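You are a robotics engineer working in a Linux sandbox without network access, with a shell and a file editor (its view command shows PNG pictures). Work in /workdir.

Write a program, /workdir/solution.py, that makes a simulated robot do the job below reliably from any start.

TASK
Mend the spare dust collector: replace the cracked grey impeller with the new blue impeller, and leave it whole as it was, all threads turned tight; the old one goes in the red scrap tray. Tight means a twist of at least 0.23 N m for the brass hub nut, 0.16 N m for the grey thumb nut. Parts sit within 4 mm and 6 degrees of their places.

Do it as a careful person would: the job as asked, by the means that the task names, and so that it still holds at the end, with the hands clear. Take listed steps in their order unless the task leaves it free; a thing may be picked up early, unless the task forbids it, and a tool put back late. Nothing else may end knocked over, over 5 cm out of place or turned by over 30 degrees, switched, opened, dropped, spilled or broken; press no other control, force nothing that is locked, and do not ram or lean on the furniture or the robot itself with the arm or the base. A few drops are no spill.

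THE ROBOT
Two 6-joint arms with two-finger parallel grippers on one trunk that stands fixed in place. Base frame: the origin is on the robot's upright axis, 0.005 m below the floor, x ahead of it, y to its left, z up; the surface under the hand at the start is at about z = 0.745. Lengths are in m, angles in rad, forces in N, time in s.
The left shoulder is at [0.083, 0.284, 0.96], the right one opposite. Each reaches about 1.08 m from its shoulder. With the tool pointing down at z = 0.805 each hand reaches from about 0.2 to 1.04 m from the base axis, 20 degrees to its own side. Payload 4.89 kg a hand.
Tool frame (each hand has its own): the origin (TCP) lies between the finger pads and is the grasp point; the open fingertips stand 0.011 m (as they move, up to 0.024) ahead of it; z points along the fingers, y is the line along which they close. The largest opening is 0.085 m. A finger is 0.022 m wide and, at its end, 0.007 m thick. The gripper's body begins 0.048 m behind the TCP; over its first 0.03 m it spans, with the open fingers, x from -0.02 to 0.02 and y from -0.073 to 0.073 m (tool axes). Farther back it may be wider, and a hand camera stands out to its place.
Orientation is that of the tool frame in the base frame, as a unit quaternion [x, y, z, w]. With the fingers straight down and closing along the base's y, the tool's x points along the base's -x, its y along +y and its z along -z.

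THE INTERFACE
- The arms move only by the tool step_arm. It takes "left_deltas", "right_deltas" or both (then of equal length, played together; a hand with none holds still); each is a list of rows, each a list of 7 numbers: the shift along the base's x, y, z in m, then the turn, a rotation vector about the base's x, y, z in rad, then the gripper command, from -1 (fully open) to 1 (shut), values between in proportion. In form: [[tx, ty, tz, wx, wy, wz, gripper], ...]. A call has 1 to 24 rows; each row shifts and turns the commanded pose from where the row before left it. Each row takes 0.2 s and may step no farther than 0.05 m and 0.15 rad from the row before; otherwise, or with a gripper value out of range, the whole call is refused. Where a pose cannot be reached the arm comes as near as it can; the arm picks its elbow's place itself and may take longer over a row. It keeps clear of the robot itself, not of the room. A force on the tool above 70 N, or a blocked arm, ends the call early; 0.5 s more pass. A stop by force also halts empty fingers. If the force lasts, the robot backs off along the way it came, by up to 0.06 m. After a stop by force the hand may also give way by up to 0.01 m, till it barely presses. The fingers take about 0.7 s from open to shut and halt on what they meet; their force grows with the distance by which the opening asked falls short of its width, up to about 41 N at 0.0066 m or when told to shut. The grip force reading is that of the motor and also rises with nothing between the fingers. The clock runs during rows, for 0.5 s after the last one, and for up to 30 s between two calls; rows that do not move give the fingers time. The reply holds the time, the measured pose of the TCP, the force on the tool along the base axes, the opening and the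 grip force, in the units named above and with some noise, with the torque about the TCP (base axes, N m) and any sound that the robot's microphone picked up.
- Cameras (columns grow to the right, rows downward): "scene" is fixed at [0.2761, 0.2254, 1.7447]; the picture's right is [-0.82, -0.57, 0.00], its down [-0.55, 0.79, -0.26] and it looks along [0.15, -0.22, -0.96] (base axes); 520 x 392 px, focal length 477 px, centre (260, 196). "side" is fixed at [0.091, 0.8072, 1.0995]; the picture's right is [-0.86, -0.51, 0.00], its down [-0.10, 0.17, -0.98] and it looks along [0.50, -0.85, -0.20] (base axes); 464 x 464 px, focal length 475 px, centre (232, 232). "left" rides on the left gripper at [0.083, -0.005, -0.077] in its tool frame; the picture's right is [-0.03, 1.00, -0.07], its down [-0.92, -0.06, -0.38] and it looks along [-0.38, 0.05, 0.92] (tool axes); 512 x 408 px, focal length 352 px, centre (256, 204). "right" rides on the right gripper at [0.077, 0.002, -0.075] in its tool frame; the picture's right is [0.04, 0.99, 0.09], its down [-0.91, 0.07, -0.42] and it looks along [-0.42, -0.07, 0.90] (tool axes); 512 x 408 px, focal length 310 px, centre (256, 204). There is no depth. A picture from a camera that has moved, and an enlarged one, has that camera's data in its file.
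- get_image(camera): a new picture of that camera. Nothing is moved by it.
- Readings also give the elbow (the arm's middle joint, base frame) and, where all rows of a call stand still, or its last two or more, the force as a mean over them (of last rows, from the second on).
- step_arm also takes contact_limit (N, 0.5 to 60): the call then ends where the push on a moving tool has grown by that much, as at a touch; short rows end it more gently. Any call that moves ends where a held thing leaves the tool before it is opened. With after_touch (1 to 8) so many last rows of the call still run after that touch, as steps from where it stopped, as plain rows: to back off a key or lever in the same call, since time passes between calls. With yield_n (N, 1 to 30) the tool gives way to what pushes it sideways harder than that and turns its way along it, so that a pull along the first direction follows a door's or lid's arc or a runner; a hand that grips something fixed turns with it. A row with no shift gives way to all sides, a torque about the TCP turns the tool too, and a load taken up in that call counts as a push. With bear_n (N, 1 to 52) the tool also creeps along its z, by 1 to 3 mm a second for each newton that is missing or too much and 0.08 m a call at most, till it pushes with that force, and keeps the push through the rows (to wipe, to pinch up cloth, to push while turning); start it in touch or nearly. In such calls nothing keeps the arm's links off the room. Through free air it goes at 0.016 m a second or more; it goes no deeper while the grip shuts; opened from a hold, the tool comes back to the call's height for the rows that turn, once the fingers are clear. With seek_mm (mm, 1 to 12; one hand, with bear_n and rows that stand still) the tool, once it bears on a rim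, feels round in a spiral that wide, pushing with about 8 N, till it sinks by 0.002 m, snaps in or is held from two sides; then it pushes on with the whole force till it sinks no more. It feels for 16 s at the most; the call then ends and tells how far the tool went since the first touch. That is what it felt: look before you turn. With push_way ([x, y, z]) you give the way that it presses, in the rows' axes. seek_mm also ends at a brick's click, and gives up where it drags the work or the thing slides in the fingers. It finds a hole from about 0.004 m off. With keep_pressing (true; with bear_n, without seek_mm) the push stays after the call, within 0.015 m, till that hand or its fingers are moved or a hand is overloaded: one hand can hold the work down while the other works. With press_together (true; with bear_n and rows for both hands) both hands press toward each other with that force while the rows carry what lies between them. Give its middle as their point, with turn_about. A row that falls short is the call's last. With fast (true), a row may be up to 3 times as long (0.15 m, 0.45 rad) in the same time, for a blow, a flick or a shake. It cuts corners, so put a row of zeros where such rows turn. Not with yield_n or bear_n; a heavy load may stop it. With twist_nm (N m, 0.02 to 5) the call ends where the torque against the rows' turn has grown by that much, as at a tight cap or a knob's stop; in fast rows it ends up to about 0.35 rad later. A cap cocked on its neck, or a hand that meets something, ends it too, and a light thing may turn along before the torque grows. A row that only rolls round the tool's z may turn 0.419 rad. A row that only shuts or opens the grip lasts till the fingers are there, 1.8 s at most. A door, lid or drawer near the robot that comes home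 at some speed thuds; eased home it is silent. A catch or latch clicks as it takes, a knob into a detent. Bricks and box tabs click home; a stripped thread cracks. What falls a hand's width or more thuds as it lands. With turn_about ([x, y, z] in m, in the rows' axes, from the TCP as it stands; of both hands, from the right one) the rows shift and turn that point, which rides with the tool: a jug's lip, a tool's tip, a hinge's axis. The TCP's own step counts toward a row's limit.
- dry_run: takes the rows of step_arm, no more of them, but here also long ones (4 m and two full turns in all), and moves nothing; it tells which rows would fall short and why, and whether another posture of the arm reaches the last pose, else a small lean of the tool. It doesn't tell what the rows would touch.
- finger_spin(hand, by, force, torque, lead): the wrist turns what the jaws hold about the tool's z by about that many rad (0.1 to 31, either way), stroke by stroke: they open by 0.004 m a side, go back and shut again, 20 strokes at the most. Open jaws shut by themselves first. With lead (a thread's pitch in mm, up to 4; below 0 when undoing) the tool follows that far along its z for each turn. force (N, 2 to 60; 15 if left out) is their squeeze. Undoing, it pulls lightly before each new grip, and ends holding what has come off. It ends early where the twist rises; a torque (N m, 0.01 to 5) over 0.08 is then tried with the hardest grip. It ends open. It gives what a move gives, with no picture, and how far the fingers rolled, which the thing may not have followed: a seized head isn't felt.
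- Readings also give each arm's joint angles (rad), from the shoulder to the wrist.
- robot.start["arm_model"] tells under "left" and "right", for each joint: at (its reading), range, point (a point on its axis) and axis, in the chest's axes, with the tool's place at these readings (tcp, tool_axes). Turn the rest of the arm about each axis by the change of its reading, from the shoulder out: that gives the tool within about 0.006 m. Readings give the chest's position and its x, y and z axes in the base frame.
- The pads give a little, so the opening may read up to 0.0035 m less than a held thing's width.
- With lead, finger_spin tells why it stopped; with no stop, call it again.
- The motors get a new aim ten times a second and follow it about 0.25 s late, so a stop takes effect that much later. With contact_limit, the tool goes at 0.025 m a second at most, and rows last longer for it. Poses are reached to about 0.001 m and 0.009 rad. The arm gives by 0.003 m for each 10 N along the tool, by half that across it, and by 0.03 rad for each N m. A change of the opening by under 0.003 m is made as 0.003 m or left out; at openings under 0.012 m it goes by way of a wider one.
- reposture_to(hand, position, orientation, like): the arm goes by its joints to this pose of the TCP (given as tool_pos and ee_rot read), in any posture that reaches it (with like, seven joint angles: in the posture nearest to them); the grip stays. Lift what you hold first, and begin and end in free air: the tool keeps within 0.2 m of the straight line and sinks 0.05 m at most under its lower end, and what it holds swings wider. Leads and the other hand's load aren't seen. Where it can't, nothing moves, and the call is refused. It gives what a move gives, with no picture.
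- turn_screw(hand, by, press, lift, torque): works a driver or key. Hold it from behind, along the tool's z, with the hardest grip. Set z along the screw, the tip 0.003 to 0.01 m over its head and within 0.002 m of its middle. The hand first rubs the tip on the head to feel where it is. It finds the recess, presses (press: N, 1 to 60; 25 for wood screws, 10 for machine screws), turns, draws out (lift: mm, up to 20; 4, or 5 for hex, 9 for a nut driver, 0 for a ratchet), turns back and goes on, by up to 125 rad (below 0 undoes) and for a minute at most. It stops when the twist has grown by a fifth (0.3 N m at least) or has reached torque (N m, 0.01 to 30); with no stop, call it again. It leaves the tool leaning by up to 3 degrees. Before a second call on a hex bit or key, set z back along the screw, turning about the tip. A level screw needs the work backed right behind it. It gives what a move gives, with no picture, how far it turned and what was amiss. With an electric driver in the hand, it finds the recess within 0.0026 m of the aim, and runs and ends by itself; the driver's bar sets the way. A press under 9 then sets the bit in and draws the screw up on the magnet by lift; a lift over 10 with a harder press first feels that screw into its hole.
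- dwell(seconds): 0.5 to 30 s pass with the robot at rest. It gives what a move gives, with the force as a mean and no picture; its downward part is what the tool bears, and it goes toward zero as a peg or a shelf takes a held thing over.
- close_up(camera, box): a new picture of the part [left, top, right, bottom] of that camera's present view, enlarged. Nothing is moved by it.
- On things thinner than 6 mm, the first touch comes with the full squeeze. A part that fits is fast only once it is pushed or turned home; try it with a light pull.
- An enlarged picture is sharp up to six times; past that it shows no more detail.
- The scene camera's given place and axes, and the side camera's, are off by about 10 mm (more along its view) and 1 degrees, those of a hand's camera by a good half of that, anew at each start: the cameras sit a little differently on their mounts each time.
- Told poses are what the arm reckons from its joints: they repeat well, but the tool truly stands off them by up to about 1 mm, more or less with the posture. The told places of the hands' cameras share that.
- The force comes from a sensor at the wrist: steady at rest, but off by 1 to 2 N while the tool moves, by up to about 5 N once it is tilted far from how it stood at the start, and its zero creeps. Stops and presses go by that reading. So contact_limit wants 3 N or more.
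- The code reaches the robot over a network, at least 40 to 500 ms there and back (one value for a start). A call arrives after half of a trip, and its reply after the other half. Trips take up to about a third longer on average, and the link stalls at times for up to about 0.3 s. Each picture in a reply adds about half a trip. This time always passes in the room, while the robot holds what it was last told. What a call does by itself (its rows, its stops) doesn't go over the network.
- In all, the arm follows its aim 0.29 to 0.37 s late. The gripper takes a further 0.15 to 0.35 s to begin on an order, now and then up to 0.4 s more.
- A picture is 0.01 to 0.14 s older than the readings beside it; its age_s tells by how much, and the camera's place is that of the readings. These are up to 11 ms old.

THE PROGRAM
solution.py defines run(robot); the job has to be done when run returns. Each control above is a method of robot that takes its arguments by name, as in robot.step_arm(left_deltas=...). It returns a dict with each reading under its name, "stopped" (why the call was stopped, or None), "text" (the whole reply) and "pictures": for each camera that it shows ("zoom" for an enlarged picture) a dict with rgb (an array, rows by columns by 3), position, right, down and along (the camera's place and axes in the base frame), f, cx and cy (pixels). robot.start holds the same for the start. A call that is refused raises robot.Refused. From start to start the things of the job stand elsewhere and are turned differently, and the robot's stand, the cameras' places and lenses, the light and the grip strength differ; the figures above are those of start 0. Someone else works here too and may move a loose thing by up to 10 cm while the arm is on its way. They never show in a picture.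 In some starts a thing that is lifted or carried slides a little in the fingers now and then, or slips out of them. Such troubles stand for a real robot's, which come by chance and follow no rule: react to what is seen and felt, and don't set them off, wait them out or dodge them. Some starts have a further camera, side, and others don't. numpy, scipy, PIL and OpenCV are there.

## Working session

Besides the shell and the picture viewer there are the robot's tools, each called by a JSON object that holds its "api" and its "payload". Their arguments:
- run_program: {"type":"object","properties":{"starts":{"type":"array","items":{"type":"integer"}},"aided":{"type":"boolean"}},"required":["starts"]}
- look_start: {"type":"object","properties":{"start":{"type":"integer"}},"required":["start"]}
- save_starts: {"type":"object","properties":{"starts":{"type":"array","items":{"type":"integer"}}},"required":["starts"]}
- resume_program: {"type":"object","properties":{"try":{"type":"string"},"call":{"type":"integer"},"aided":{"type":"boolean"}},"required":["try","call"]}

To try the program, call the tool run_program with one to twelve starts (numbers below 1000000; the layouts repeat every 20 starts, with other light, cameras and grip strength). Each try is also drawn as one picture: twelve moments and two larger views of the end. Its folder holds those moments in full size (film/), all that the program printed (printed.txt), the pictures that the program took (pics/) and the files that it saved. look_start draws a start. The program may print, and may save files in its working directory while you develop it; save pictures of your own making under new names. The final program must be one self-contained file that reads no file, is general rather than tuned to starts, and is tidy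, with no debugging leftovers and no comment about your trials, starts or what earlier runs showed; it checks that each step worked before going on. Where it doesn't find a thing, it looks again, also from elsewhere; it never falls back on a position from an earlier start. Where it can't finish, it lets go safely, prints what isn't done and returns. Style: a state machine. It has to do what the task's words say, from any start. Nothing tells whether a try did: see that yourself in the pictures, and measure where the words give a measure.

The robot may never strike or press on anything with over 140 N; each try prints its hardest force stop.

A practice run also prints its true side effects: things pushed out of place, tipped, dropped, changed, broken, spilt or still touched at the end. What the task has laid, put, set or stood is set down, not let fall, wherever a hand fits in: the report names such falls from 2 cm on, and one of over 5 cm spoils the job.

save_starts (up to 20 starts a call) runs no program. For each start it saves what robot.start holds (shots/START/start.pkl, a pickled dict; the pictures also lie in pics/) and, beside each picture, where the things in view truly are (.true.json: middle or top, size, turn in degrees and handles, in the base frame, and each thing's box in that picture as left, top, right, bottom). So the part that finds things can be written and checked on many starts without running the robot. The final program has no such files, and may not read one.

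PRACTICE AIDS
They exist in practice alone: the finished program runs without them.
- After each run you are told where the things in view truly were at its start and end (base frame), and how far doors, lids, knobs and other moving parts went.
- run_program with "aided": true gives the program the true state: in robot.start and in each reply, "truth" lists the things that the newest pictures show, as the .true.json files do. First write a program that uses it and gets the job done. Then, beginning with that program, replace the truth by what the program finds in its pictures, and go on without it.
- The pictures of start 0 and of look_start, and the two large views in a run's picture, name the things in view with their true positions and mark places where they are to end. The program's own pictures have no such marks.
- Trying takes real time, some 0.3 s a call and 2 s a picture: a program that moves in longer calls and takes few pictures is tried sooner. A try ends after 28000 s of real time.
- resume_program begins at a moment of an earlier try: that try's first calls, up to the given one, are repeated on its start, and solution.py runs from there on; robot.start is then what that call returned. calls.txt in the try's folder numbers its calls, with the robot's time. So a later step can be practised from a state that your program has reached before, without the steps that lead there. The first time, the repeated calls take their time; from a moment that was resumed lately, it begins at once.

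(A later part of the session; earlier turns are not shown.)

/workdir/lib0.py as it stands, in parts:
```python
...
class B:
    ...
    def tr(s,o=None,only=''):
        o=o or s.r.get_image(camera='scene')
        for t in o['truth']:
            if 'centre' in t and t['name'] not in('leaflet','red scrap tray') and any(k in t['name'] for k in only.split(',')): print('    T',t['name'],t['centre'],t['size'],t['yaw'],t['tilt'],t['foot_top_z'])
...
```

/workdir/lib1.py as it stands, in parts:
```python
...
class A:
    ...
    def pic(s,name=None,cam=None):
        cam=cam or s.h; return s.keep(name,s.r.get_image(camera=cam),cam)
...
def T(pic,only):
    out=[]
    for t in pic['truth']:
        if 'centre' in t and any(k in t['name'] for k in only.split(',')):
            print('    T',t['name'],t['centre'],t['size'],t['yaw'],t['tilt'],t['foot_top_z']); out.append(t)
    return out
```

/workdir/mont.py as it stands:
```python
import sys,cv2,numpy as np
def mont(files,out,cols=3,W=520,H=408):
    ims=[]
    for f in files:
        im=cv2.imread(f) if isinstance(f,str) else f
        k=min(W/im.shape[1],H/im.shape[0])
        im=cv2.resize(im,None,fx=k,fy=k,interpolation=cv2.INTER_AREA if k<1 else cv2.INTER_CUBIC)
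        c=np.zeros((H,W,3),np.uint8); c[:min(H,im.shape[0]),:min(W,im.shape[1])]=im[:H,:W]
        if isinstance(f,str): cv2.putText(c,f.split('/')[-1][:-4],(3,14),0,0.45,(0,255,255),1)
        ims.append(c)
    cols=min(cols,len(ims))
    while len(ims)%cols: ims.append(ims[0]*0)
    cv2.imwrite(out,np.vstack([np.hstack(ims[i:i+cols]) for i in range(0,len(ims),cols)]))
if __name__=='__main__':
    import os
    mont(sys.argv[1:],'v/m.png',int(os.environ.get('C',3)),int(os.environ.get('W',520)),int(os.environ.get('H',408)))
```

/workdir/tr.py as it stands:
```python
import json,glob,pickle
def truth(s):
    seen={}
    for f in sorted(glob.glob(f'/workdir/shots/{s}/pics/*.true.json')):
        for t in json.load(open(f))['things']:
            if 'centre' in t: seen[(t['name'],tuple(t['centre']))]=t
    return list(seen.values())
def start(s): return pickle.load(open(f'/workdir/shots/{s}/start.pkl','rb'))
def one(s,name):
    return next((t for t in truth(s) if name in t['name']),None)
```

```bash
cd /workdir; for s in 0 1 7; do echo == $s; awk '/^pad/{p=1} /^at hub/{p=0} p' runs/008_start$s/printed.txt | grep -v "blue imp\|collector case" | sed 's/\[0.1[0-9]*, 0.1[0-9]*, 0.0[0-9]*\]//; s/(left hand): the force.*//; s/ gf .*//; s/rot \[[^]]*\]//' | cut -c1-150 | head -24; done; head -c 900 runs/008_start0/printed.txt
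```

```text
== 0
pad t 244.0 [0.4976, 0.1307, 0.8646] err [-0.9 -1.1  0.1]  F [-3.3, -3.5, 0.3] T [-0.09, 0.02, -0.02] gap 0.0281
lift t 249.3 [0.4979, 0.1317, 0.905] err [-0.6 -0.1  0.5]  F [-0.2, 0.0, -1.8] T [-0.06, 0.0, 0.0] gap 0.0281
    T fan guard [0.531, 0.169, 0.817]  -41.0 0 [0.811, 0.823]
    T pleated filter cassette [0.531, 0.169, 0.828]  -41.0 0 [0.819, 0.836]
    T padded grille [0.532, 0.171, 0.879]  -41.0 0 [0.859, 0.899]
put t 257.5 [0.4983, 0.3817, 0.7907] err [-0.2 -0.1  0. ]  F [-0.8, 0.2, 2.5] T [-0.19, 0.14, 0.02] gap 0.0281
     stopped in row 8 
    T padded grille [0.532, 0.421, 0.765]  -41.0 0 [0.745, 0.784]
in filter t 285.3 [0.5304, 0.1676, 0.852] err [ 0.4 -0.4  0. ]  F [0.0, 0.0, 1.2] T [-0.01, -0.02, 0.01] gap 0.0183
     stopped in row 10 
grip t 287.0 [0.5303, 0.1676, 0.8522] err [ 0.3 -0.4  0.2]  F [0.0, 0.2, 0.8] T [-0.06, -0.02, 0.02] gap 0.0094
lift t 291.4 [0.5299, 0.1677, 0.8911] err [-0.1 -0.3 -0.9]  F [-0.4, 0.0, 0.1] T [0.0, -0.07, -0.01] gap 0.0094
    T fan guard [0.531, 0.169, 0.817]  -41.0 0 [0.811, 0.823]
    T pleated filter cassette [0.531, 0.168, 0.867]  -41.0 0 [0.858, 0.875]
put t 300.3 [0.4807, 0.6273, 0.7859] err [ 0.7 -0.7  0. ]  F [0.0, -0.4, 1.1] T [0.03, -0.02, 0.0] gap 0.0
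     stopped in row 3 
    T pleated filter cassette [0.478, 0.638, 0.754]  -41.0 0 [0.745, 0.762]
in guard t 330.8 [0.5298, 0.1673, 0.8335] err [-0.2 -0.7 -0.5]  F [-0.7, 0.0, 0.3] T [-0.02, -0.1, 0.01] gap 0.0179
grip t 332.5 [0.5299, 0.1673, 0.8337] err [-0.1 -0.7 -0.3]  F [-0.6, 0.0, 0.5] T [0.0, -0.14, 0.02] gap 0.0094
lift t 337.3 [0.5298, 0.1675, 0.8828] err [-0.2 -0.5 -1.2]  F [-0.9, 0.0, -1.4] T [-0.01, -0.12, -0.01] gap 0.0094
    T fan guard [0.531, 0.169, 0.866]  -41.0 0 [0.86, 0.872]
    T brass hub nut [0.531, 0.169, 0.794] [0.022, 0.022, 0.011] -41.0 0 [0.788, 0.799]
    T cracked grey impeller [0.533, 0.167, 0.778]  -41.0 0 [0.768, 0.788]
put t 347.2 [0.69, 0.628, 0.7692] err [-0.  0.  0.]  F [0.0, -0.1, 1.2] T [0.01, -0.02, 0.03] gap 0.0094
== 1
pad t 221.5 [0.3856, 0.1194, 0.8681] err [-1.1 -0.  -0.2]  F [-3.6, 0.5, 0.7] T [-0.16, -0.12, 0.03] gap 0.0289
lift t 226.3 [0.3865, 0.119, 0.9088] err [-0.2 -0.4  0.5]  F [0.2, -0.3, -2.7] T [0.06, 0.13, -0.01] gap 0.0289
    T fan guard [0.438, 0.116, 0.82]  -93.0 0 [0.814, 0.826]
    T pleated filter cassette [0.438, 0.116, 0.831]  -93.0 0 [0.822, 0.84]
    T padded grille [0.44, 0.115, 0.883]  -94.0 0 [0.862, 0.904]
put t 233.4 [0.3871, 0.3694, 0.7925] err [ 0.4 -0.   0. ]  F [0.3, -0.2, -2.6] T [0.08, 0.14, 0.01] gap 0.0289
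     stopped in row 8 
    T padded grille [0.44, 0.366, 0.766]  -94.0 0 [0.746, 0.786]
in filter t 257.9 [0.4363, 0.116, 0.8536] err [0.3 0.  0. ]  F [-0.1, -0.4, 0.4] T [0.07, -0.02, 0.01] gap 0.0179
     stopped in row 10 
grip t 259.9 [0.4363, 0.116, 0.8537] err [0.3 0.  0.1]  F [-0.3, -0.3, 0.8] T [0.05, -0.03, 0.01] gap 0.0096
lift t 264.0 [0.4361, 0.116, 0.893] err [ 0.1  0.  -0.6]  F [0.5, -0.4, -0.2] T [0.08, 0.07, 0.0] gap 0.0096
    T fan guard [0.438, 0.116, 0.82]  -93.0 0 [0.814, 0.826]
    T pleated filter cassette [0.437, 0.116, 0.87]  -94.0 0 [0.862, 0.879]
put t 272.4 [0.3863, 0.5771, 0.7774] err [0.3 1.1 0. ]  F [-0.2, -0.5, 1.3] T [0.11, -0.01, 0.01] gap 0.0096
     stopped in row 7 
    T pleated filter cassette [0.387, 0.577, 0.853]  -94.0 0 [0.845, 0.862]
in guard t 295.9 [0.4357, 0.117, 0.8537] err [-0.3  1.   0. ]  F [0.4, -0.8, 0.2] T [0.14, 0.04, 0.01] gap 0.0179
     stopped in row 3 
grip t 297.7 [0.4357, 0.117, 0.8537] err [-0.3  1.   0. ]  F [0.0, -0.6, 0.3] T [0.1, -0.01, 0.0] gap 0.0096
lift t 302.2 [0.4357, 0.1169, 0.903] err [-0.3  0.9 -0.7]  F [0.3, -0.2, -0.2] T [0.04, 0.04, 0.01] gap 0.0096
    T fan guard [0.438, 0.116, 0.82]  -93.0 0 [0.814, 0.826]
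    T cracked grey impeller [0.437, 0.113, 0.78]  -93.0 0 [0.769, 0.79]
put t 310.3 [0.5955, 0.578, 0.7773] err [-0.5  2.   0. ]  F [0.0, -0.3, 0.4] T [0.07, 0.0, 0.02] gap 0.0096
== 7
pad t 281.0 [0.5591, 0.1769, 0.868] err [-2.3  0.7 -0.1]  F [-3.4, 1.9, 0.2] T  gap 0.0296
lift t 286.7 [0.5607, 0.176, 0.9083] err [-0.7 -0.2  0.2]  F [0.4, 0.0, -2.1] T [0.06, 0.1, 0.0] gap 0.0296
    T fan guard [0.604, 0.147, 0.82]  -125.0 0 [0.813, 0.826]
    T pleated filter cassette [0.604, 0.147, 0.831]  -125.0 0 [0.822, 0.84]
    T padded grille [0.606, 0.146, 0.883]  -125.0 0 [0.862, 0.904]
put t 295.4 [0.5603, 0.4261, 0.7893] err [-1.1 -0.1  0. ]  F [0.8, 0.3, -0.2] T [0.17, 0.07, -0.01] gap 0.0296
     stopped in row 8 
    T padded grille [0.606, 0.396, 0.764]  -125.0 0 [0.743, 0.785]
in filter t 327.2 [0.6018, 0.147, 0.8518] err [-1.2  0.   0. ]  F [0.8, 0.2, -0.7] T [0.01, 0.13, 0.02] gap 0.0173
     stopped in row 10 
grip t 329.5 [0.6019, 0.147, 0.8519] err [-1.1  0.   0.1]  F [0.7, 0.3, -0.6] T [0.01, 0.11, 0.02] gap 0.0101
lift t 334.2 [0.6016, 0.147, 0.8916] err [-1.4  0.  -0.2]  F [0.5, -0.1, -1.1] T [0.05, 0.09, 0.01] gap 0.0101
    T fan guard [0.604, 0.147, 0.82]  -125.0 0 [0.813, 0.826]
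    T pleated filter cassette [0.603, 0.147, 0.871]  -125.0 0 [0.862, 0.88]
put t 344.4 [0.5527, 0.6065, 0.7734] err [-0.3 -0.5  0. ]  F [0.5, 0.8, -0.1] T [-0.06, 0.04, 0.04] gap 0.0101
     stopped in row 8 
    T pleated filter cassette [0.553, 0.606, 0.852]  -125.0 0 [0.843, 0.861]
in guard t 376.8 [0.6014, 0.1465, 0.8522] err [-1.6 -0.5  0. ]  F [0.9, 0.1, 0.1] T [0.0, 0.13, 0.03] gap 0.0181
     stopped in row 4 
grip t 379.0 [0.6014, 0.1466, 0.8522] err [-1.6 -0.4  0. ]  F [0.9, 0.1, -0.2] T [0.0, 0.14, 0.02] gap 0.0101
lift t 383.9 [0.6016, 0.1467, 0.9016] err [-1.4 -0.3 -0.6]  F [0.9, -0.1, -1.4] T [0.04, 0.15, 0.0] gap 0.0101
    T fan guard [0.604, 0.147, 0.82]  -125.0 0 [0.813, 0.826]
    T cracked grey impeller [0.602, 0.145, 0.778]  -125.0 0 [0.767, 0.789]
put t 393.9 [0.7616, 0.607, 0.7734] err [-1.4  0.   0. ]  F [0.7, 0.2, -0.5] T [-0.01, 0.09, 0.03] gap 0.0101
    T spare dust collector case [0.53, 0.168, 0.797] [0.169, 0.169, 0.104] -41.0 0 [0.745, 0.849]
{'stopped': None, 'text': 'every row is in reach', 'every row is in reach': '', 'truth': [{'name': 'spare dust collector case', 'centre': [0.53, 0.168, 0.797], 'size': [0.169, 0.169, 0.104], 'yaw': -41.0, 'tilt': 0, 'foot_top_z': [0.745, 0.849]}, {'name': 'blue impeller', 'centre': [0.35, -0.072, 0.755], 'size': [0.103, 0.104, 0.021], 'yaw': 127.0, 'tilt': 0, 'foot_top_z': [0.745, 0.766]}, {'name': 'fan guard', 'centre': [0.53, 0.168, 0.817], 'size': [0.169, 0.169, 0.012], 'yaw': -41.0, 'tilt': 0, 'foot_top_z': [0.811, 0.823]}, {'name': 'pleated filter cassette', 'centre': [0.53, 0.168, 0.828], 'size': [0.124, 0.124, 0.017], 'yaw': -41.0, 'tilt': 0, 'foot_top_z': [0.819, 0.836]}, {'name': 'padded grille', 'centre': [0.53, 0.168, 0.839], 'size': [0.169, 0.169, 0.039], 'yaw': -41.0, 'tilt': 0,
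```

```bash
cd /workdir; d=runs/008_start0; python3 mont.py $d/{pad3,filter2,filterz,filterg2,guard2,guardz,guards,open2,emptyz}.png
```

```text
(no output)
```

View /workdir/v/m.png

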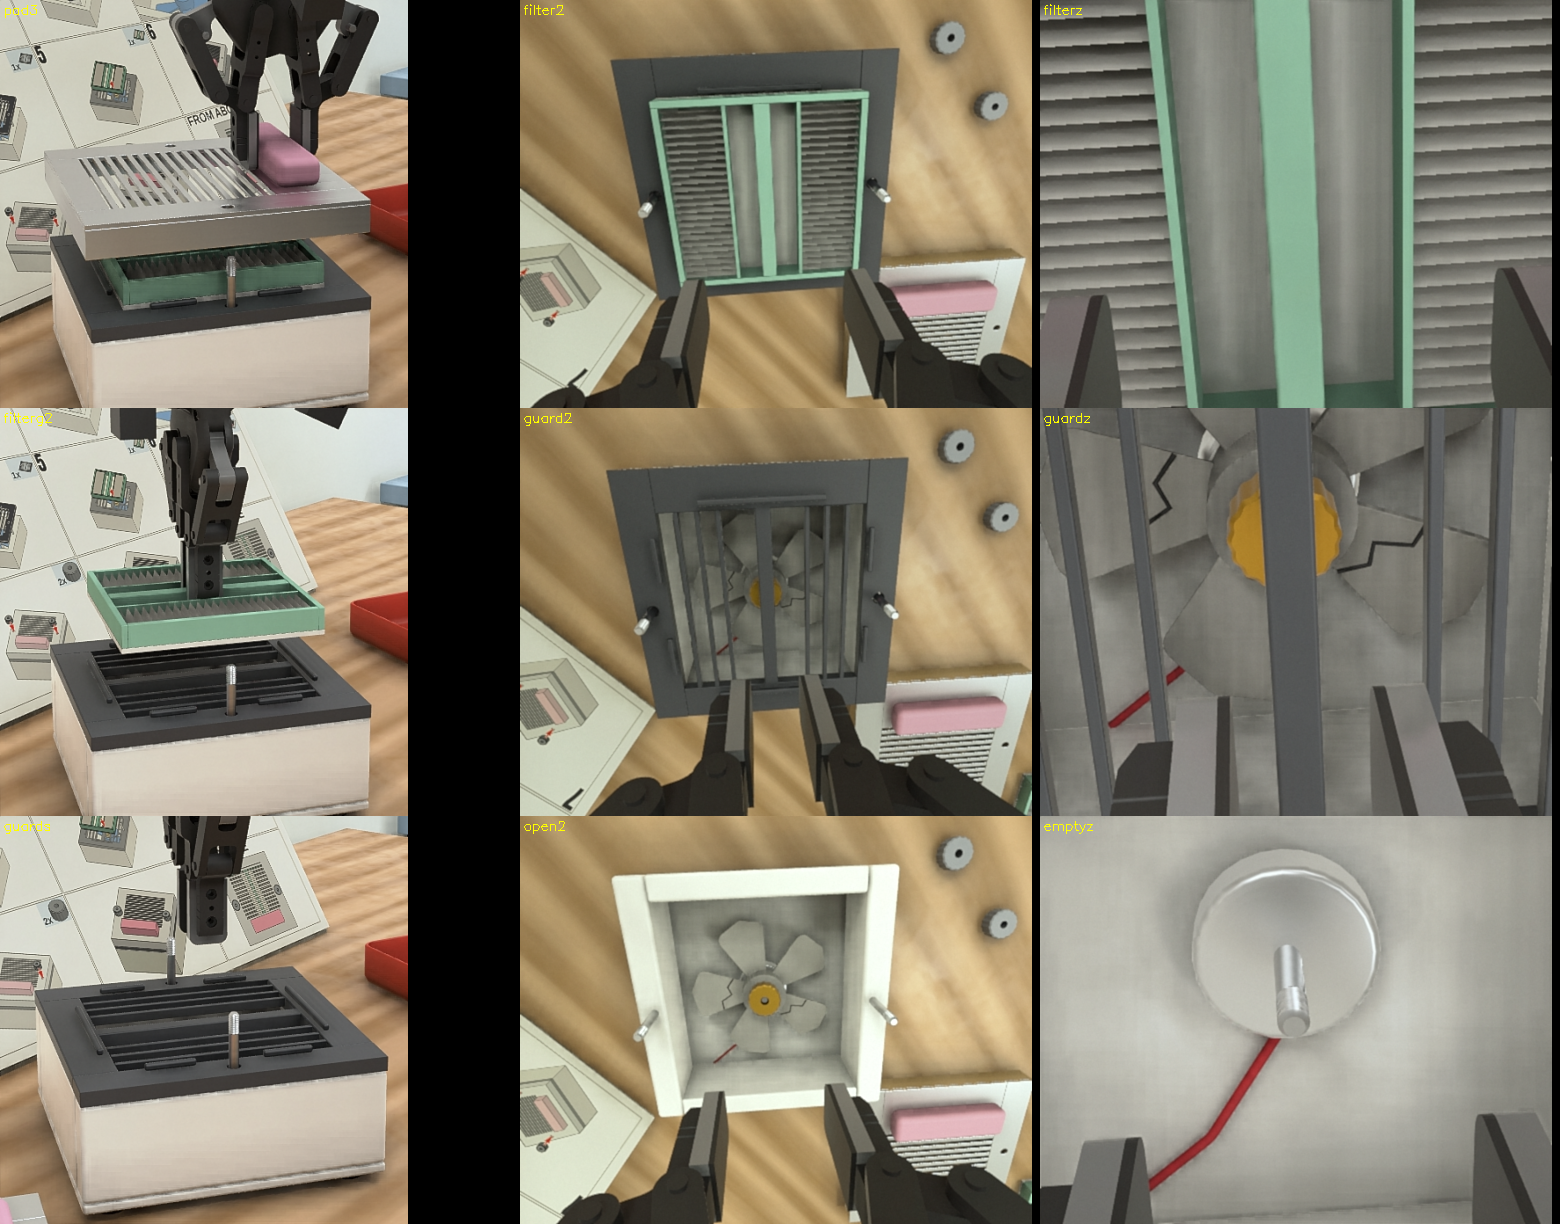

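```bash
cd /workdir
cat > vis0.py <<'EOF'
import numpy as np, cv2, pickle
from scipy.spatial.transform import Rotation as Rot
class View:
    def __init__(s,pic,hand='left'):
        s.pic=pic; s.rgb=pic['rgb']; r=pic['read']
        s.tp=np.array(r[hand+'_tool_pos']); s.tR=Rot.from_quat(r[hand+'_ee_rot']).as_matrix()
        s.p0=np.array(pic['position']); s.A0=np.array([pic['right'],pic['down'],pic['along']])
        s.f=pic['f']; s.c=np.array([pic['cx'],pic['cy']]); s.img=cv2.GaussianBlur(np.sqrt(s.rgb.astype('f4')+10),(0,0),0.7)
        s.set(np.zeros(6))
    def set(s,m):
        s.p=s.p0+s.tR@m[:3]; s.A=s.A0@Rot.from_rotvec(s.tR@m[3:]).as_matrix().T
    def proj(s,P):
        q=(P-s.p)@s.A.T; return s.c+s.f*q[...,:2]/q[...,2:]
def load(d,n): return View(pickle.load(open(f'{d}/{n}.pkl','rb')))
def seg(a,b,n):
    a=np.array(a,float);b=np.array(b,float);t=(np.arange(n)+.5)/n
    return np.hstack([a+t[:,None]*(b-a),np.tile((b-a)/np.linalg.norm(b-a),(n,1))])
def square(h,z,n=30):
    c=[(h,h,z),(-h,h,z),(-h,-h,z),(h,-h,z)]
    return np.vstack([seg(c[i-1],c[i],n) for i in range(4)])
def match(v,P,T,w):
    u=v.proj(P); t=v.proj(P+1e-4*T)-u; t/=np.linalg.norm(t,axis=1)[:,None]; n=np.stack([-t[:,1],t[:,0]],1)
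    d=np.arange(-w-1,w+1.01,0.5)
    g=(u[:,None]+d[None,:,None]*n[:,None])
    pr=sum(cv2.remap(v.img,(g+k*t[:,None]).astype('f4'),None,1,borderMode=1) for k in(-2,-1,0,1,2))/5
    G=np.linalg.norm(pr[:,2:]-pr[:,:-2],axis=2); d=d[1:-1]
    pk=(G[:,1:-1]>=G[:,2:])&(G[:,1:-1]>G[:,:-2])
    k=np.argmax(pk*G[:,1:-1]*np.exp(-(d[1:-1]/w)**2),1)+1; i=np.arange(len(u))
    a,b,c=G[i,k-1],G[i,k],G[i,k+1]
    off=d[k]+0.25*(a-c)/np.minimum(a-2*b+c,-1e-6)
    H,W=v.rgb.shape[:2]
    ok=pk.any(1)&(b>0.25)&(u[:,0]>3)&(u[:,1]>3)&(u[:,0]<W-4)&(u[:,1]<H-4)
    return u+np.clip(off,-w,w)[:,None]*n,n,ok
def world(E,x):
    R=Rot.from_euler('z',x[3]).as_matrix(); return x[:3]+x[4]*E[:,:3]@R.T,E[:,3:]@R.T
def fit(views,E,x,sig,ws=(20,14,9,6,4,3,2,2)):
    x=np.array(x,float);x0=x.copy(); sig=np.array(sig,float)
    for w in ws:
        for v in views: v.set(x[5:])
        M=[match(v,*world(E,x),w) for v in views]
        def res(x):
            out=[]
            for v,(q,n,ok) in zip(views,M):
                v.set(x[5:]); out.append(((v.proj(world(E,x)[0])-q)*n).sum(1)[ok])
            return np.concatenate(out)
        r=res(x); J=np.stack([(res(x+1e-6*e)-r)/1e-6 for e in np.eye(len(x))],1)*sig; dx=np.zeros(len(x))
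        for it in range(8):
            W=1/(1+((r+J@dx)/(w/4))**2)**2
            dx=-np.linalg.solve(J.T@(J*W[:,None])*0.1+np.eye(len(x)),J.T@(W*r)*0.1+(x-x0)/sig)
        x=x+dx*sig
    r=res(x)
    return x,np.median(abs(r)),np.mean(abs(r)<0.7)
def rect(v,x,z,half=0.095,px=0.00025,c=(0,0)):
    a=np.arange(-half,half,px); X,Y=np.meshgrid(a+c[0],-a+c[1])
    P=world(np.stack([X.ravel(),Y.ravel(),X.ravel()*0+z]+[X.ravel()*0]*3,1),x)[0]
    return cv2.remap(v.rgb,v.proj(P).reshape(*X.shape,2).astype('f4'),None,2)
EOF
cat > t1.py <<'EOF'
from vis0 import *
import tr,mont
np.set_printoptions(precision=4,suppress=True,linewidth=160)
cal={}
for s in (0,1,4,7):
    d=f'runs/008_start{s}'; c=tr.one(s,'case'); z0=c['foot_top_z'][0]; sc=c['size'][0]/0.169
    V=[load(d,'closed%d'%i) for i in range(4)]
    x,m,f=fit(V,square(0.0845,0),[*c['centre'][:2],z0+0.094*sc,np.radians(c['yaw']),1.02]+[0]*6,[.02,.02,1e-5,.1,.04]+[.005]*3+[.012]*3)
    print(s,c['centre'],c['yaw'],round(sc,3),x[:3],np.degrees(x[3]).round(2),x[4:],m,f); cal[s]=x
    for tag,z in (('filter',.074),('guard',.074),('open',.066)):
        if s in(1,7) and tag!='filter': continue
        for i in ([0,1,2],[0],[1],[2]):
            V=[load(d,tag+str(k)) for k in i]
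            x0=x.copy(); x0[2]=z0+z*x[4]
            y,m,f=fit(V,square(0.0845,0),x0,[.01,.01,.01,.1]+[1e-6]*7,ws=(9,6,4,3,2,2))
            if len(i)>1: cal[s,tag]=y
            if s in(0,4):print('   ',tag,i,y[:2],((y[2]-z0)/x[4]).round(4),np.degrees(y[3]).round(2),round(m,2),round(f,2))
pickle.dump(cal,open('cal.pkl','wb'))
EOF
python3 t1.py
```

```text
Traceback (most recent call last):
  File "/workdir/t1.py", line 7, in <module>
    V=[load(d,'closed%d'%i) for i in range(4)]
       ~~~~^^^^^^^^^^^^^^^^
  File "/workdir/vis0.py", line 14, in load
    def load(d,n): return View(pickle.load(open(f'{d}/{n}.pkl','rb')))
                          ~~~~^^^^^^^^^^^^^^^^^^^^^^^^^^^^^^^^^^^^^^^^
  File "/workdir/vis0.py", line 6, in __init__
    s.tp=np.array(r[hand+'_tool_pos']); s.tR=Rot.from_quat(r[hand+'_ee_rot']).as_matrix()
                  ~^^^^^^^^^^^^^^^^^^
KeyError: 'left_tool_pos'
```

```bash
cd /workdir; python3 - <<'EOF'
import pickle
p=pickle.load(open('runs/008_start0/closed0.pkl','rb'))
print({k:v for k,v in p.items() if k not in('rgb','truth')})
import tr,numpy as np
from scipy.spatial.transform import Rotation as Rot
np.set_printoptions(precision=3,suppress=True,linewidth=160)
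M=[]
for s in range(40):
    d=tr.start(s)
    for h in('left','right'):
        p=d['pictures'][h]; R=Rot.from_quat(d[h+'_ee_rot']).as_matrix()
        A=np.array([p['right'],p['down'],p['along']])@R; c=R.T@(p['position']-d[h+'_tool_pos']); q=A@(np.array([0,0,0.018])-c)
        M.append([*c,*A[2],A[0,0],p['f'],256+p['f']*q[0]/q[2],204+p['f']*q[1]/q[2]])
print(np.min(M,0));print(np.max(M,0))
print([s for s in range(40) if 'side' not in tr.start(s)['pictures']])
print({tuple(np.round(tr.start(s)[h+'_ee_rot'],1)+0) for s in range(40) for h in('left','right')})
print([round(tr.start(s)['left_joint angles'][5],1) for s in range(20)])
EOF
```

```text
{'position': array([0.4797, 0.1026, 1.0908]), 'right': array([-0.7318,  0.6786,  0.0643]), 'down': array([0.6466, 0.6614, 0.3799]), 'along': array([ 0.2152,  0.3196, -0.9228]), 'f': 351.5, 'cx': 256.0, 'cy': 204.0, 'age_s': 0.016, 'read': {'stopped': None, 'text': 'taken', 'taken': ''}}
[  0.074  -0.007  -0.079  -0.506  -0.071   0.863  -0.109 296.9   212.935 255.672]
[  0.088   0.007  -0.07   -0.35    0.073   0.936   0.11  376.7   298.132 358.455]
[]
{(np.float64(0.0), np.float64(1.0), np.float64(0.0), np.float64(0.0))}
[1.6, 1.6, 1.6, 1.6, 1.6, 1.6, 1.6, 1.6, 1.6, 1.6, 1.6, 1.6, 1.6, 1.6, 1.6, 1.6, 1.6, 1.6, 1.6, 1.6]
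```

```bash
cd /workdir; df -h . | tail -1
python3 - <<'EOF'
s=open('vis0.py').read()
s=s.replace("        s.tp=np.array(r[hand+'_tool_pos']); s.tR=Rot.from_quat(r[hand+'_ee_rot']).as_matrix()\n","")
s=s.replace("s.p=s.p0+s.tR@m[:3]; s.A=s.A0@Rot.from_rotvec(s.tR@m[3:]).as_matrix().T","s.p=s.p0+m[:3]@s.A0; s.A=Rot.from_rotvec(m[3:]).as_matrix()@s.A0")
open('vis0.py','w').write(s)
EOF
python3 t1.py
```

```text
/dev/vda        252G  1.9G   80G   3% /
0 [0.53, 0.168, 0.797] -41.0 1.0 [0.53   0.1676 0.839 ] -40.59 [ 0.986   0.001   0.0048 -0.0058  0.002  -0.0018 -0.0005] 0.20776701100185851 0.9008810572687225
    filter [0, 1, 2] [0.531  0.1687] 0.074 -40.94 0.25 0.92
    filter [0] [0.5308 0.1689] 0.0739 -40.96 0.15 0.96
    filter [1] [0.5309 0.1684] 0.0738 -40.93 0.11 0.97
    filter [2] [0.5311 0.1688] 0.0739 -40.92 0.1 0.95
    guard [0, 1, 2] [0.5307 0.1689] 0.0738 -40.96 0.32 0.86
    guard [0] [0.5305 0.1693] 0.0736 -40.98 0.13 0.93
    guard [1] [0.5307 0.1686] 0.0739 -40.93 0.11 0.97
    guard [2] [0.5308 0.1692] 0.0737 -40.94 0.15 0.95
    open [0, 1, 2] [0.5309 0.1686] 0.0649 -40.95 0.14 0.88
    open [0] [0.5309 0.1685] 0.0649 -40.98 0.11 0.96
    open [1] [0.5309 0.1686] 0.065 -40.95 0.11 0.95
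    open [2] [0.5307 0.1688] 0.0642 -40.92 0.13 0.81
1 [0.436, 0.116, 0.799] -94.0 1.03 [0.436  0.1157 0.8428] -94.59 [ 1.0074  0.0025 -0.0011 -0.0039 -0.002  -0.0063 -0.0022] 0.2351879636652637 0.8757396449704142
4 [0.561, 0.111, 0.784] -45.0 1.03 [0.5602 0.1114 0.8278] -45.58 [ 1.0269  0.0016 -0.0017 -0.0037 -0.0034  0.0019  0.0015] 0.25422569615950574 0.9104803493449781
    filter [0, 1, 2] [0.5626 0.1128] 0.073 -44.93 0.23 0.86
    filter [0] [0.5625 0.113 ] 0.073 -44.92 0.14 0.84
    filter [1] [0.5625 0.1125] 0.0727 -44.95 0.12 0.95
    filter [2] [0.5627 0.1128] 0.0732 -44.98 0.11 0.98
    guard [0, 1, 2] [0.5626 0.1128] 0.0733 -44.96 0.29 0.89
    guard [0] [0.5627 0.113 ] 0.073 -44.93 0.16 0.87
    guard [1] [0.5626 0.1125] 0.0729 -44.98 0.1 0.91
    guard [2] [0.5626 0.1127] 0.0733 -44.98 0.1 0.96
    open [0, 1, 2] [0.5622 0.1127] 0.0638 -44.91 0.26 0.88
    open [0] [0.5625 0.113 ] 0.0642 -44.9 0.11 0.91
    open [1] [0.5622 0.1128] 0.0638 -44.88 0.15 0.96
    open [2] [0.5622 0.1126] 0.0636 -44.89 0.15 0.84
7 [0.603, 0.147, 0.799] -125.0 1.059 [0.6034 0.146  0.8426] -126.27 [ 1.0099  0.0011  0.0022 -0.0015  0.0087 -0.0012  0.0004] 0.22694253713526116 0.7972665148063781
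```

```bash
cd /workdir; sed -i 's/np.radians(c\[.yaw.\]),1.02\]/np.radians(c["yaw"]),sc]/; s/\[.02,.02,1e-5,.1,.04\]/[.02,.02,1e-5,.002,.001]/; s/            if s in(0,4):print/            if s in(0,4) and len(i)>1:print/' t1.py; python3 t1.py; cat > t2.py <<'EOF'
from vis0 import *
import mont
cal=pickle.load(open('cal.pkl','rb')); d='runs/008_start0'
ims=[]
for n,x,z in (('closed2',cal[0],0),('filter2',cal[0,'filter'],0.017),('guard2',cal[0,'guard'],0),('open2',cal[0,'open'],0)):
    v=load(d,n); v.set(x[5:]); im=rect(v,x,z,0.09,0.0003)[...,::-1].copy()
    for k in range(-8,9):
        p=int(round((k*0.01+0.09)/0.0003)); im[p,::10]=(0,0,255); im[::10,p]=(0,0,255)
    ims.append(im)
mont.mont(ims,'v/m.png',2,600,600)
def prof(n,x,z,axis,lo,hi,th=3):
    v=load(d,n); v.set(x[5:]); im=rect(v,x,z,0.09,0.0001).astype('f4')
    a=np.arange(-0.09,0.09,0.0001)
    if axis=='y': im=im[::-1].transpose(1,0,2)
    else: im=im[::-1]
    p=im[(a>lo)&(a<hi)].mean(0); g=np.linalg.norm(p[4:]-p[:-4],axis=1); 
    from scipy.signal import find_peaks
    k,_=find_peaks(g,height=th*2,prominence=th); print(n,z,axis,' '.join('%.1f'%(a[i+2]*1e3) for i in k))
for n in('closed2','closed1'):
    prof(n,cal[0],0,'y',0.02,0.04); prof(n,cal[0],0,'x',0.02,0.05,5); prof(n,cal[0],0.015,'x',-0.05,-0.044);
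prof('closed1',cal[0],0.015,'y',-0.02,0.02,3)
for n in('filter2','filter1','filter0'):
    prof(n,cal[0,'filter'],0.017,'x',-0.05,-0.02,6); prof(n,cal[0,'filter'],0.017,'y',0.008,0.014,6)
for n in('guard2','guard1','guard0'):
    prof(n,cal[0,'guard'],0.0,'x',-0.058,-0.05,2); prof(n,cal[0,'guard'],0.0,'y',0.05,0.056,2)
for n in('open2','open1'):
    prof(n,cal[0,'open'],0.0,'x',-0.058,-0.05,3); prof(n,cal[0,'open'],0.0,'y',0.05,0.056,3)
EOF
python3 t2.py
```

```text
0 [0.53, 0.168, 0.797] -41.0 1.0 [0.53   0.1676 0.839 ] -40.99 [ 0.9999  0.0015  0.0046 -0.0089  0.0035  0.0004 -0.0063] 0.1630486476605605 0.9116997792494481
    filter [0, 1, 2] [0.531  0.1687] 0.0728 -41.31 0.28 0.89
    guard [0, 1, 2] [0.5307 0.169 ] 0.0728 -41.36 0.34 0.81
    open [0, 1, 2] [0.5309 0.1686] 0.0637 -41.29 0.14 0.87
1 [0.436, 0.116, 0.799] -94.0 1.03 [0.436  0.1158 0.8428] -94.01 [ 1.0295  0.0026 -0.0006 -0.0083 -0.0018 -0.0076  0.0068] 0.1604226888163404 0.9587020648967551
4 [0.561, 0.111, 0.784] -45.0 1.03 [0.5602 0.1114 0.8278] -45.02 [ 1.0296  0.0011 -0.0018 -0.0043 -0.0034 -0.0006  0.0105] 0.20954886923772378 0.9148471615720524
    filter [0, 1, 2] [0.5626 0.1128] 0.0728 -44.4 0.23 0.85
    guard [0, 1, 2] [0.5626 0.1128] 0.0731 -44.42 0.27 0.87
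    open [0, 1, 2] [0.5622 0.1127] 0.0636 -44.37 0.25 0.88
7 [0.603, 0.147, 0.799] -125.0 1.059 [0.6034 0.1459 0.8426] -125.03 [ 1.0591 -0.0001  0.002  -0.0116  0.0098 -0.0097  0.0182] 0.21524285170538443 0.9322799097065463
closed2 0 y -85.5 -84.5 -83.7 -68.1 -65.3 -33.7 -32.5 -30.5 -29.3 -27.5 -26.2 -24.1 -23.0 -21.8 -20.1 -18.6 -15.5 -14.3 -13.0 -11.3 -10.0 -9.2 -8.1 -6.8 -5.4 -3.7 -0.5 0.7 2.1 3.8 6.9 8.3 9.6 11.3 14.5 15.8 17.1 18.8 21.9 23.3 24.6 26.3 29.4 30.9 33.9 36.9 38.4 41.3 44.4 45.9 48.8 52.0 53.4 56.3 59.5 60.9 63.7 65.3 66.8 84.5
closed2 0 x -84.6 -58.5 58.1 84.6
closed2 0.015 x -77.9 -53.9 -53.0 -50.9 -49.7 51.2 54.2 55.0 55.9 78.5
closed1 0 y -84.4 -70.3 -41.0 -38.7 -37.2 -35.0 -33.7 -31.9 -30.4 -27.9 -26.3 -23.0 -18.6 -17.2 -15.4 -12.8 -11.2 -9.9 -7.9 -6.3 -3.8 -0.6 2.2 3.9 6.9 8.6 9.7 11.4 12.6 14.7 17.0 18.7 20.6 22.1 23.2 26.1 26.6 29.3 32.2 33.8 35.5 37.2 39.6 41.3 44.6 46.2 48.8 52.1 53.6 54.6 56.2 57.4 58.4 59.7 62.2 63.8 65.2 84.2
closed1 0 x -84.6 -57.8 57.9 59.2 84.8
closed1 0.015 x -84.2 -60.5 -59.7 -58.6 -55.4 -53.3 -51.3 51.8 72.4
closed1 0.015 y -78.5 -65.4 -38.3 -36.1 -34.8 -32.5 -31.4 -28.5 -26.1 -24.6 -21.6 -20.4 -19.2 -17.7 -14.7 -13.4 -12.3 -10.7 -7.7 -6.5 -5.2 -3.9 -0.8 0.5 1.7 3.1 6.1 7.4 8.5 10.0 13.1 17.0 18.2 20.1 23.8 27.1 29.4 30.8 34.0 35.4 37.8 40.9 42.3 44.7 47.8 49.2 50.2 51.6 52.8 53.7 54.9 56.2 57.2 58.7 59.9 61.4 77.6
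filter2 0.017 x -77.6 -62.0 -58.2 -56.8 -22.6 -20.3 -18.9 -4.4 4.6 19.5 20.7 22.8 57.1 58.4 62.3 78.4
filter2 0.017 y -84.4 -65.2 -63.9 -62.1 -58.2 49.7 58.4 62.5 71.8
filter1 0.017 x -84.2 -65.0 -63.7 -62.0 -58.2 -22.9 -20.7 -9.2 -4.7 4.5 14.5 20.3 22.5 58.4 62.5 72.1
filter1 0.017 y -78.7 -62.9 -58.8 53.9 57.7 61.6 77.1
filter0 0.017 x -72.5 -62.7 -58.7 -22.8 -20.5 -14.7 -4.9 4.4 8.9 20.5 22.7 57.8 61.7 63.4 64.8 84.0
filter0 0.017 y -77.7 -62.3 -58.4 58.2 62.1 63.3 78.1
guard2 0.0 x -84.4 -62.3 -59.6 -49.6 -47.8 -39.7 -37.5 -36.0 -27.5 -25.6 -4.8 -4.0 4.0 4.9 16.7 24.4 27.4 40.0 48.5 49.7 51.5 52.6 60.1 62.2 84.5
guard2 0.0 y -86.6 -85.0 -84.2 -61.5 -60.2 55.6 60.2 84.5
guard1 0.0 x -84.2 -61.9 -52.6 -49.3 -40.6 -39.3 -37.4 -36.5 -28.5 -27.2 -24.3 -6.7 -4.2 4.3 21.3 23.3 25.3 35.2 37.5 40.1 47.1 49.9 52.7 57.7 62.6 85.1
guard1 0.0 y -84.7 -61.2 -59.8 60.4 84.3
guard0 0.0 x -82.2 -80.1 -62.5 -57.3 -52.6 -49.7 -46.9 -40.2 -37.4 -35.0 -33.6 -28.0 -25.3 -23.0 -4.5 4.1 6.9 24.7 27.2 28.6 37.0 39.3 40.6 49.6 51.5 52.5 84.3 85.1
guard0 0.0 y -84.2 -60.5 -59.4 -58.5 -54.1 13.9 49.9 53.4 54.8 58.5 60.5 84.3
open2 0.0 x -84.3 -66.1 -60.3 -56.6 -52.9 -50.3 -1.2 54.0 65.5 83.8
open2 0.0 y -85.6 -84.5 -82.7 -69.3 69.9 77.9 79.5
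open1 0.0 x -85.7 -84.5 -65.5 -64.4 39.2 65.5 73.2 84.7
open1 0.0 y -84.8 -70.2 -65.1 59.8 62.9 69.7 84.4
```

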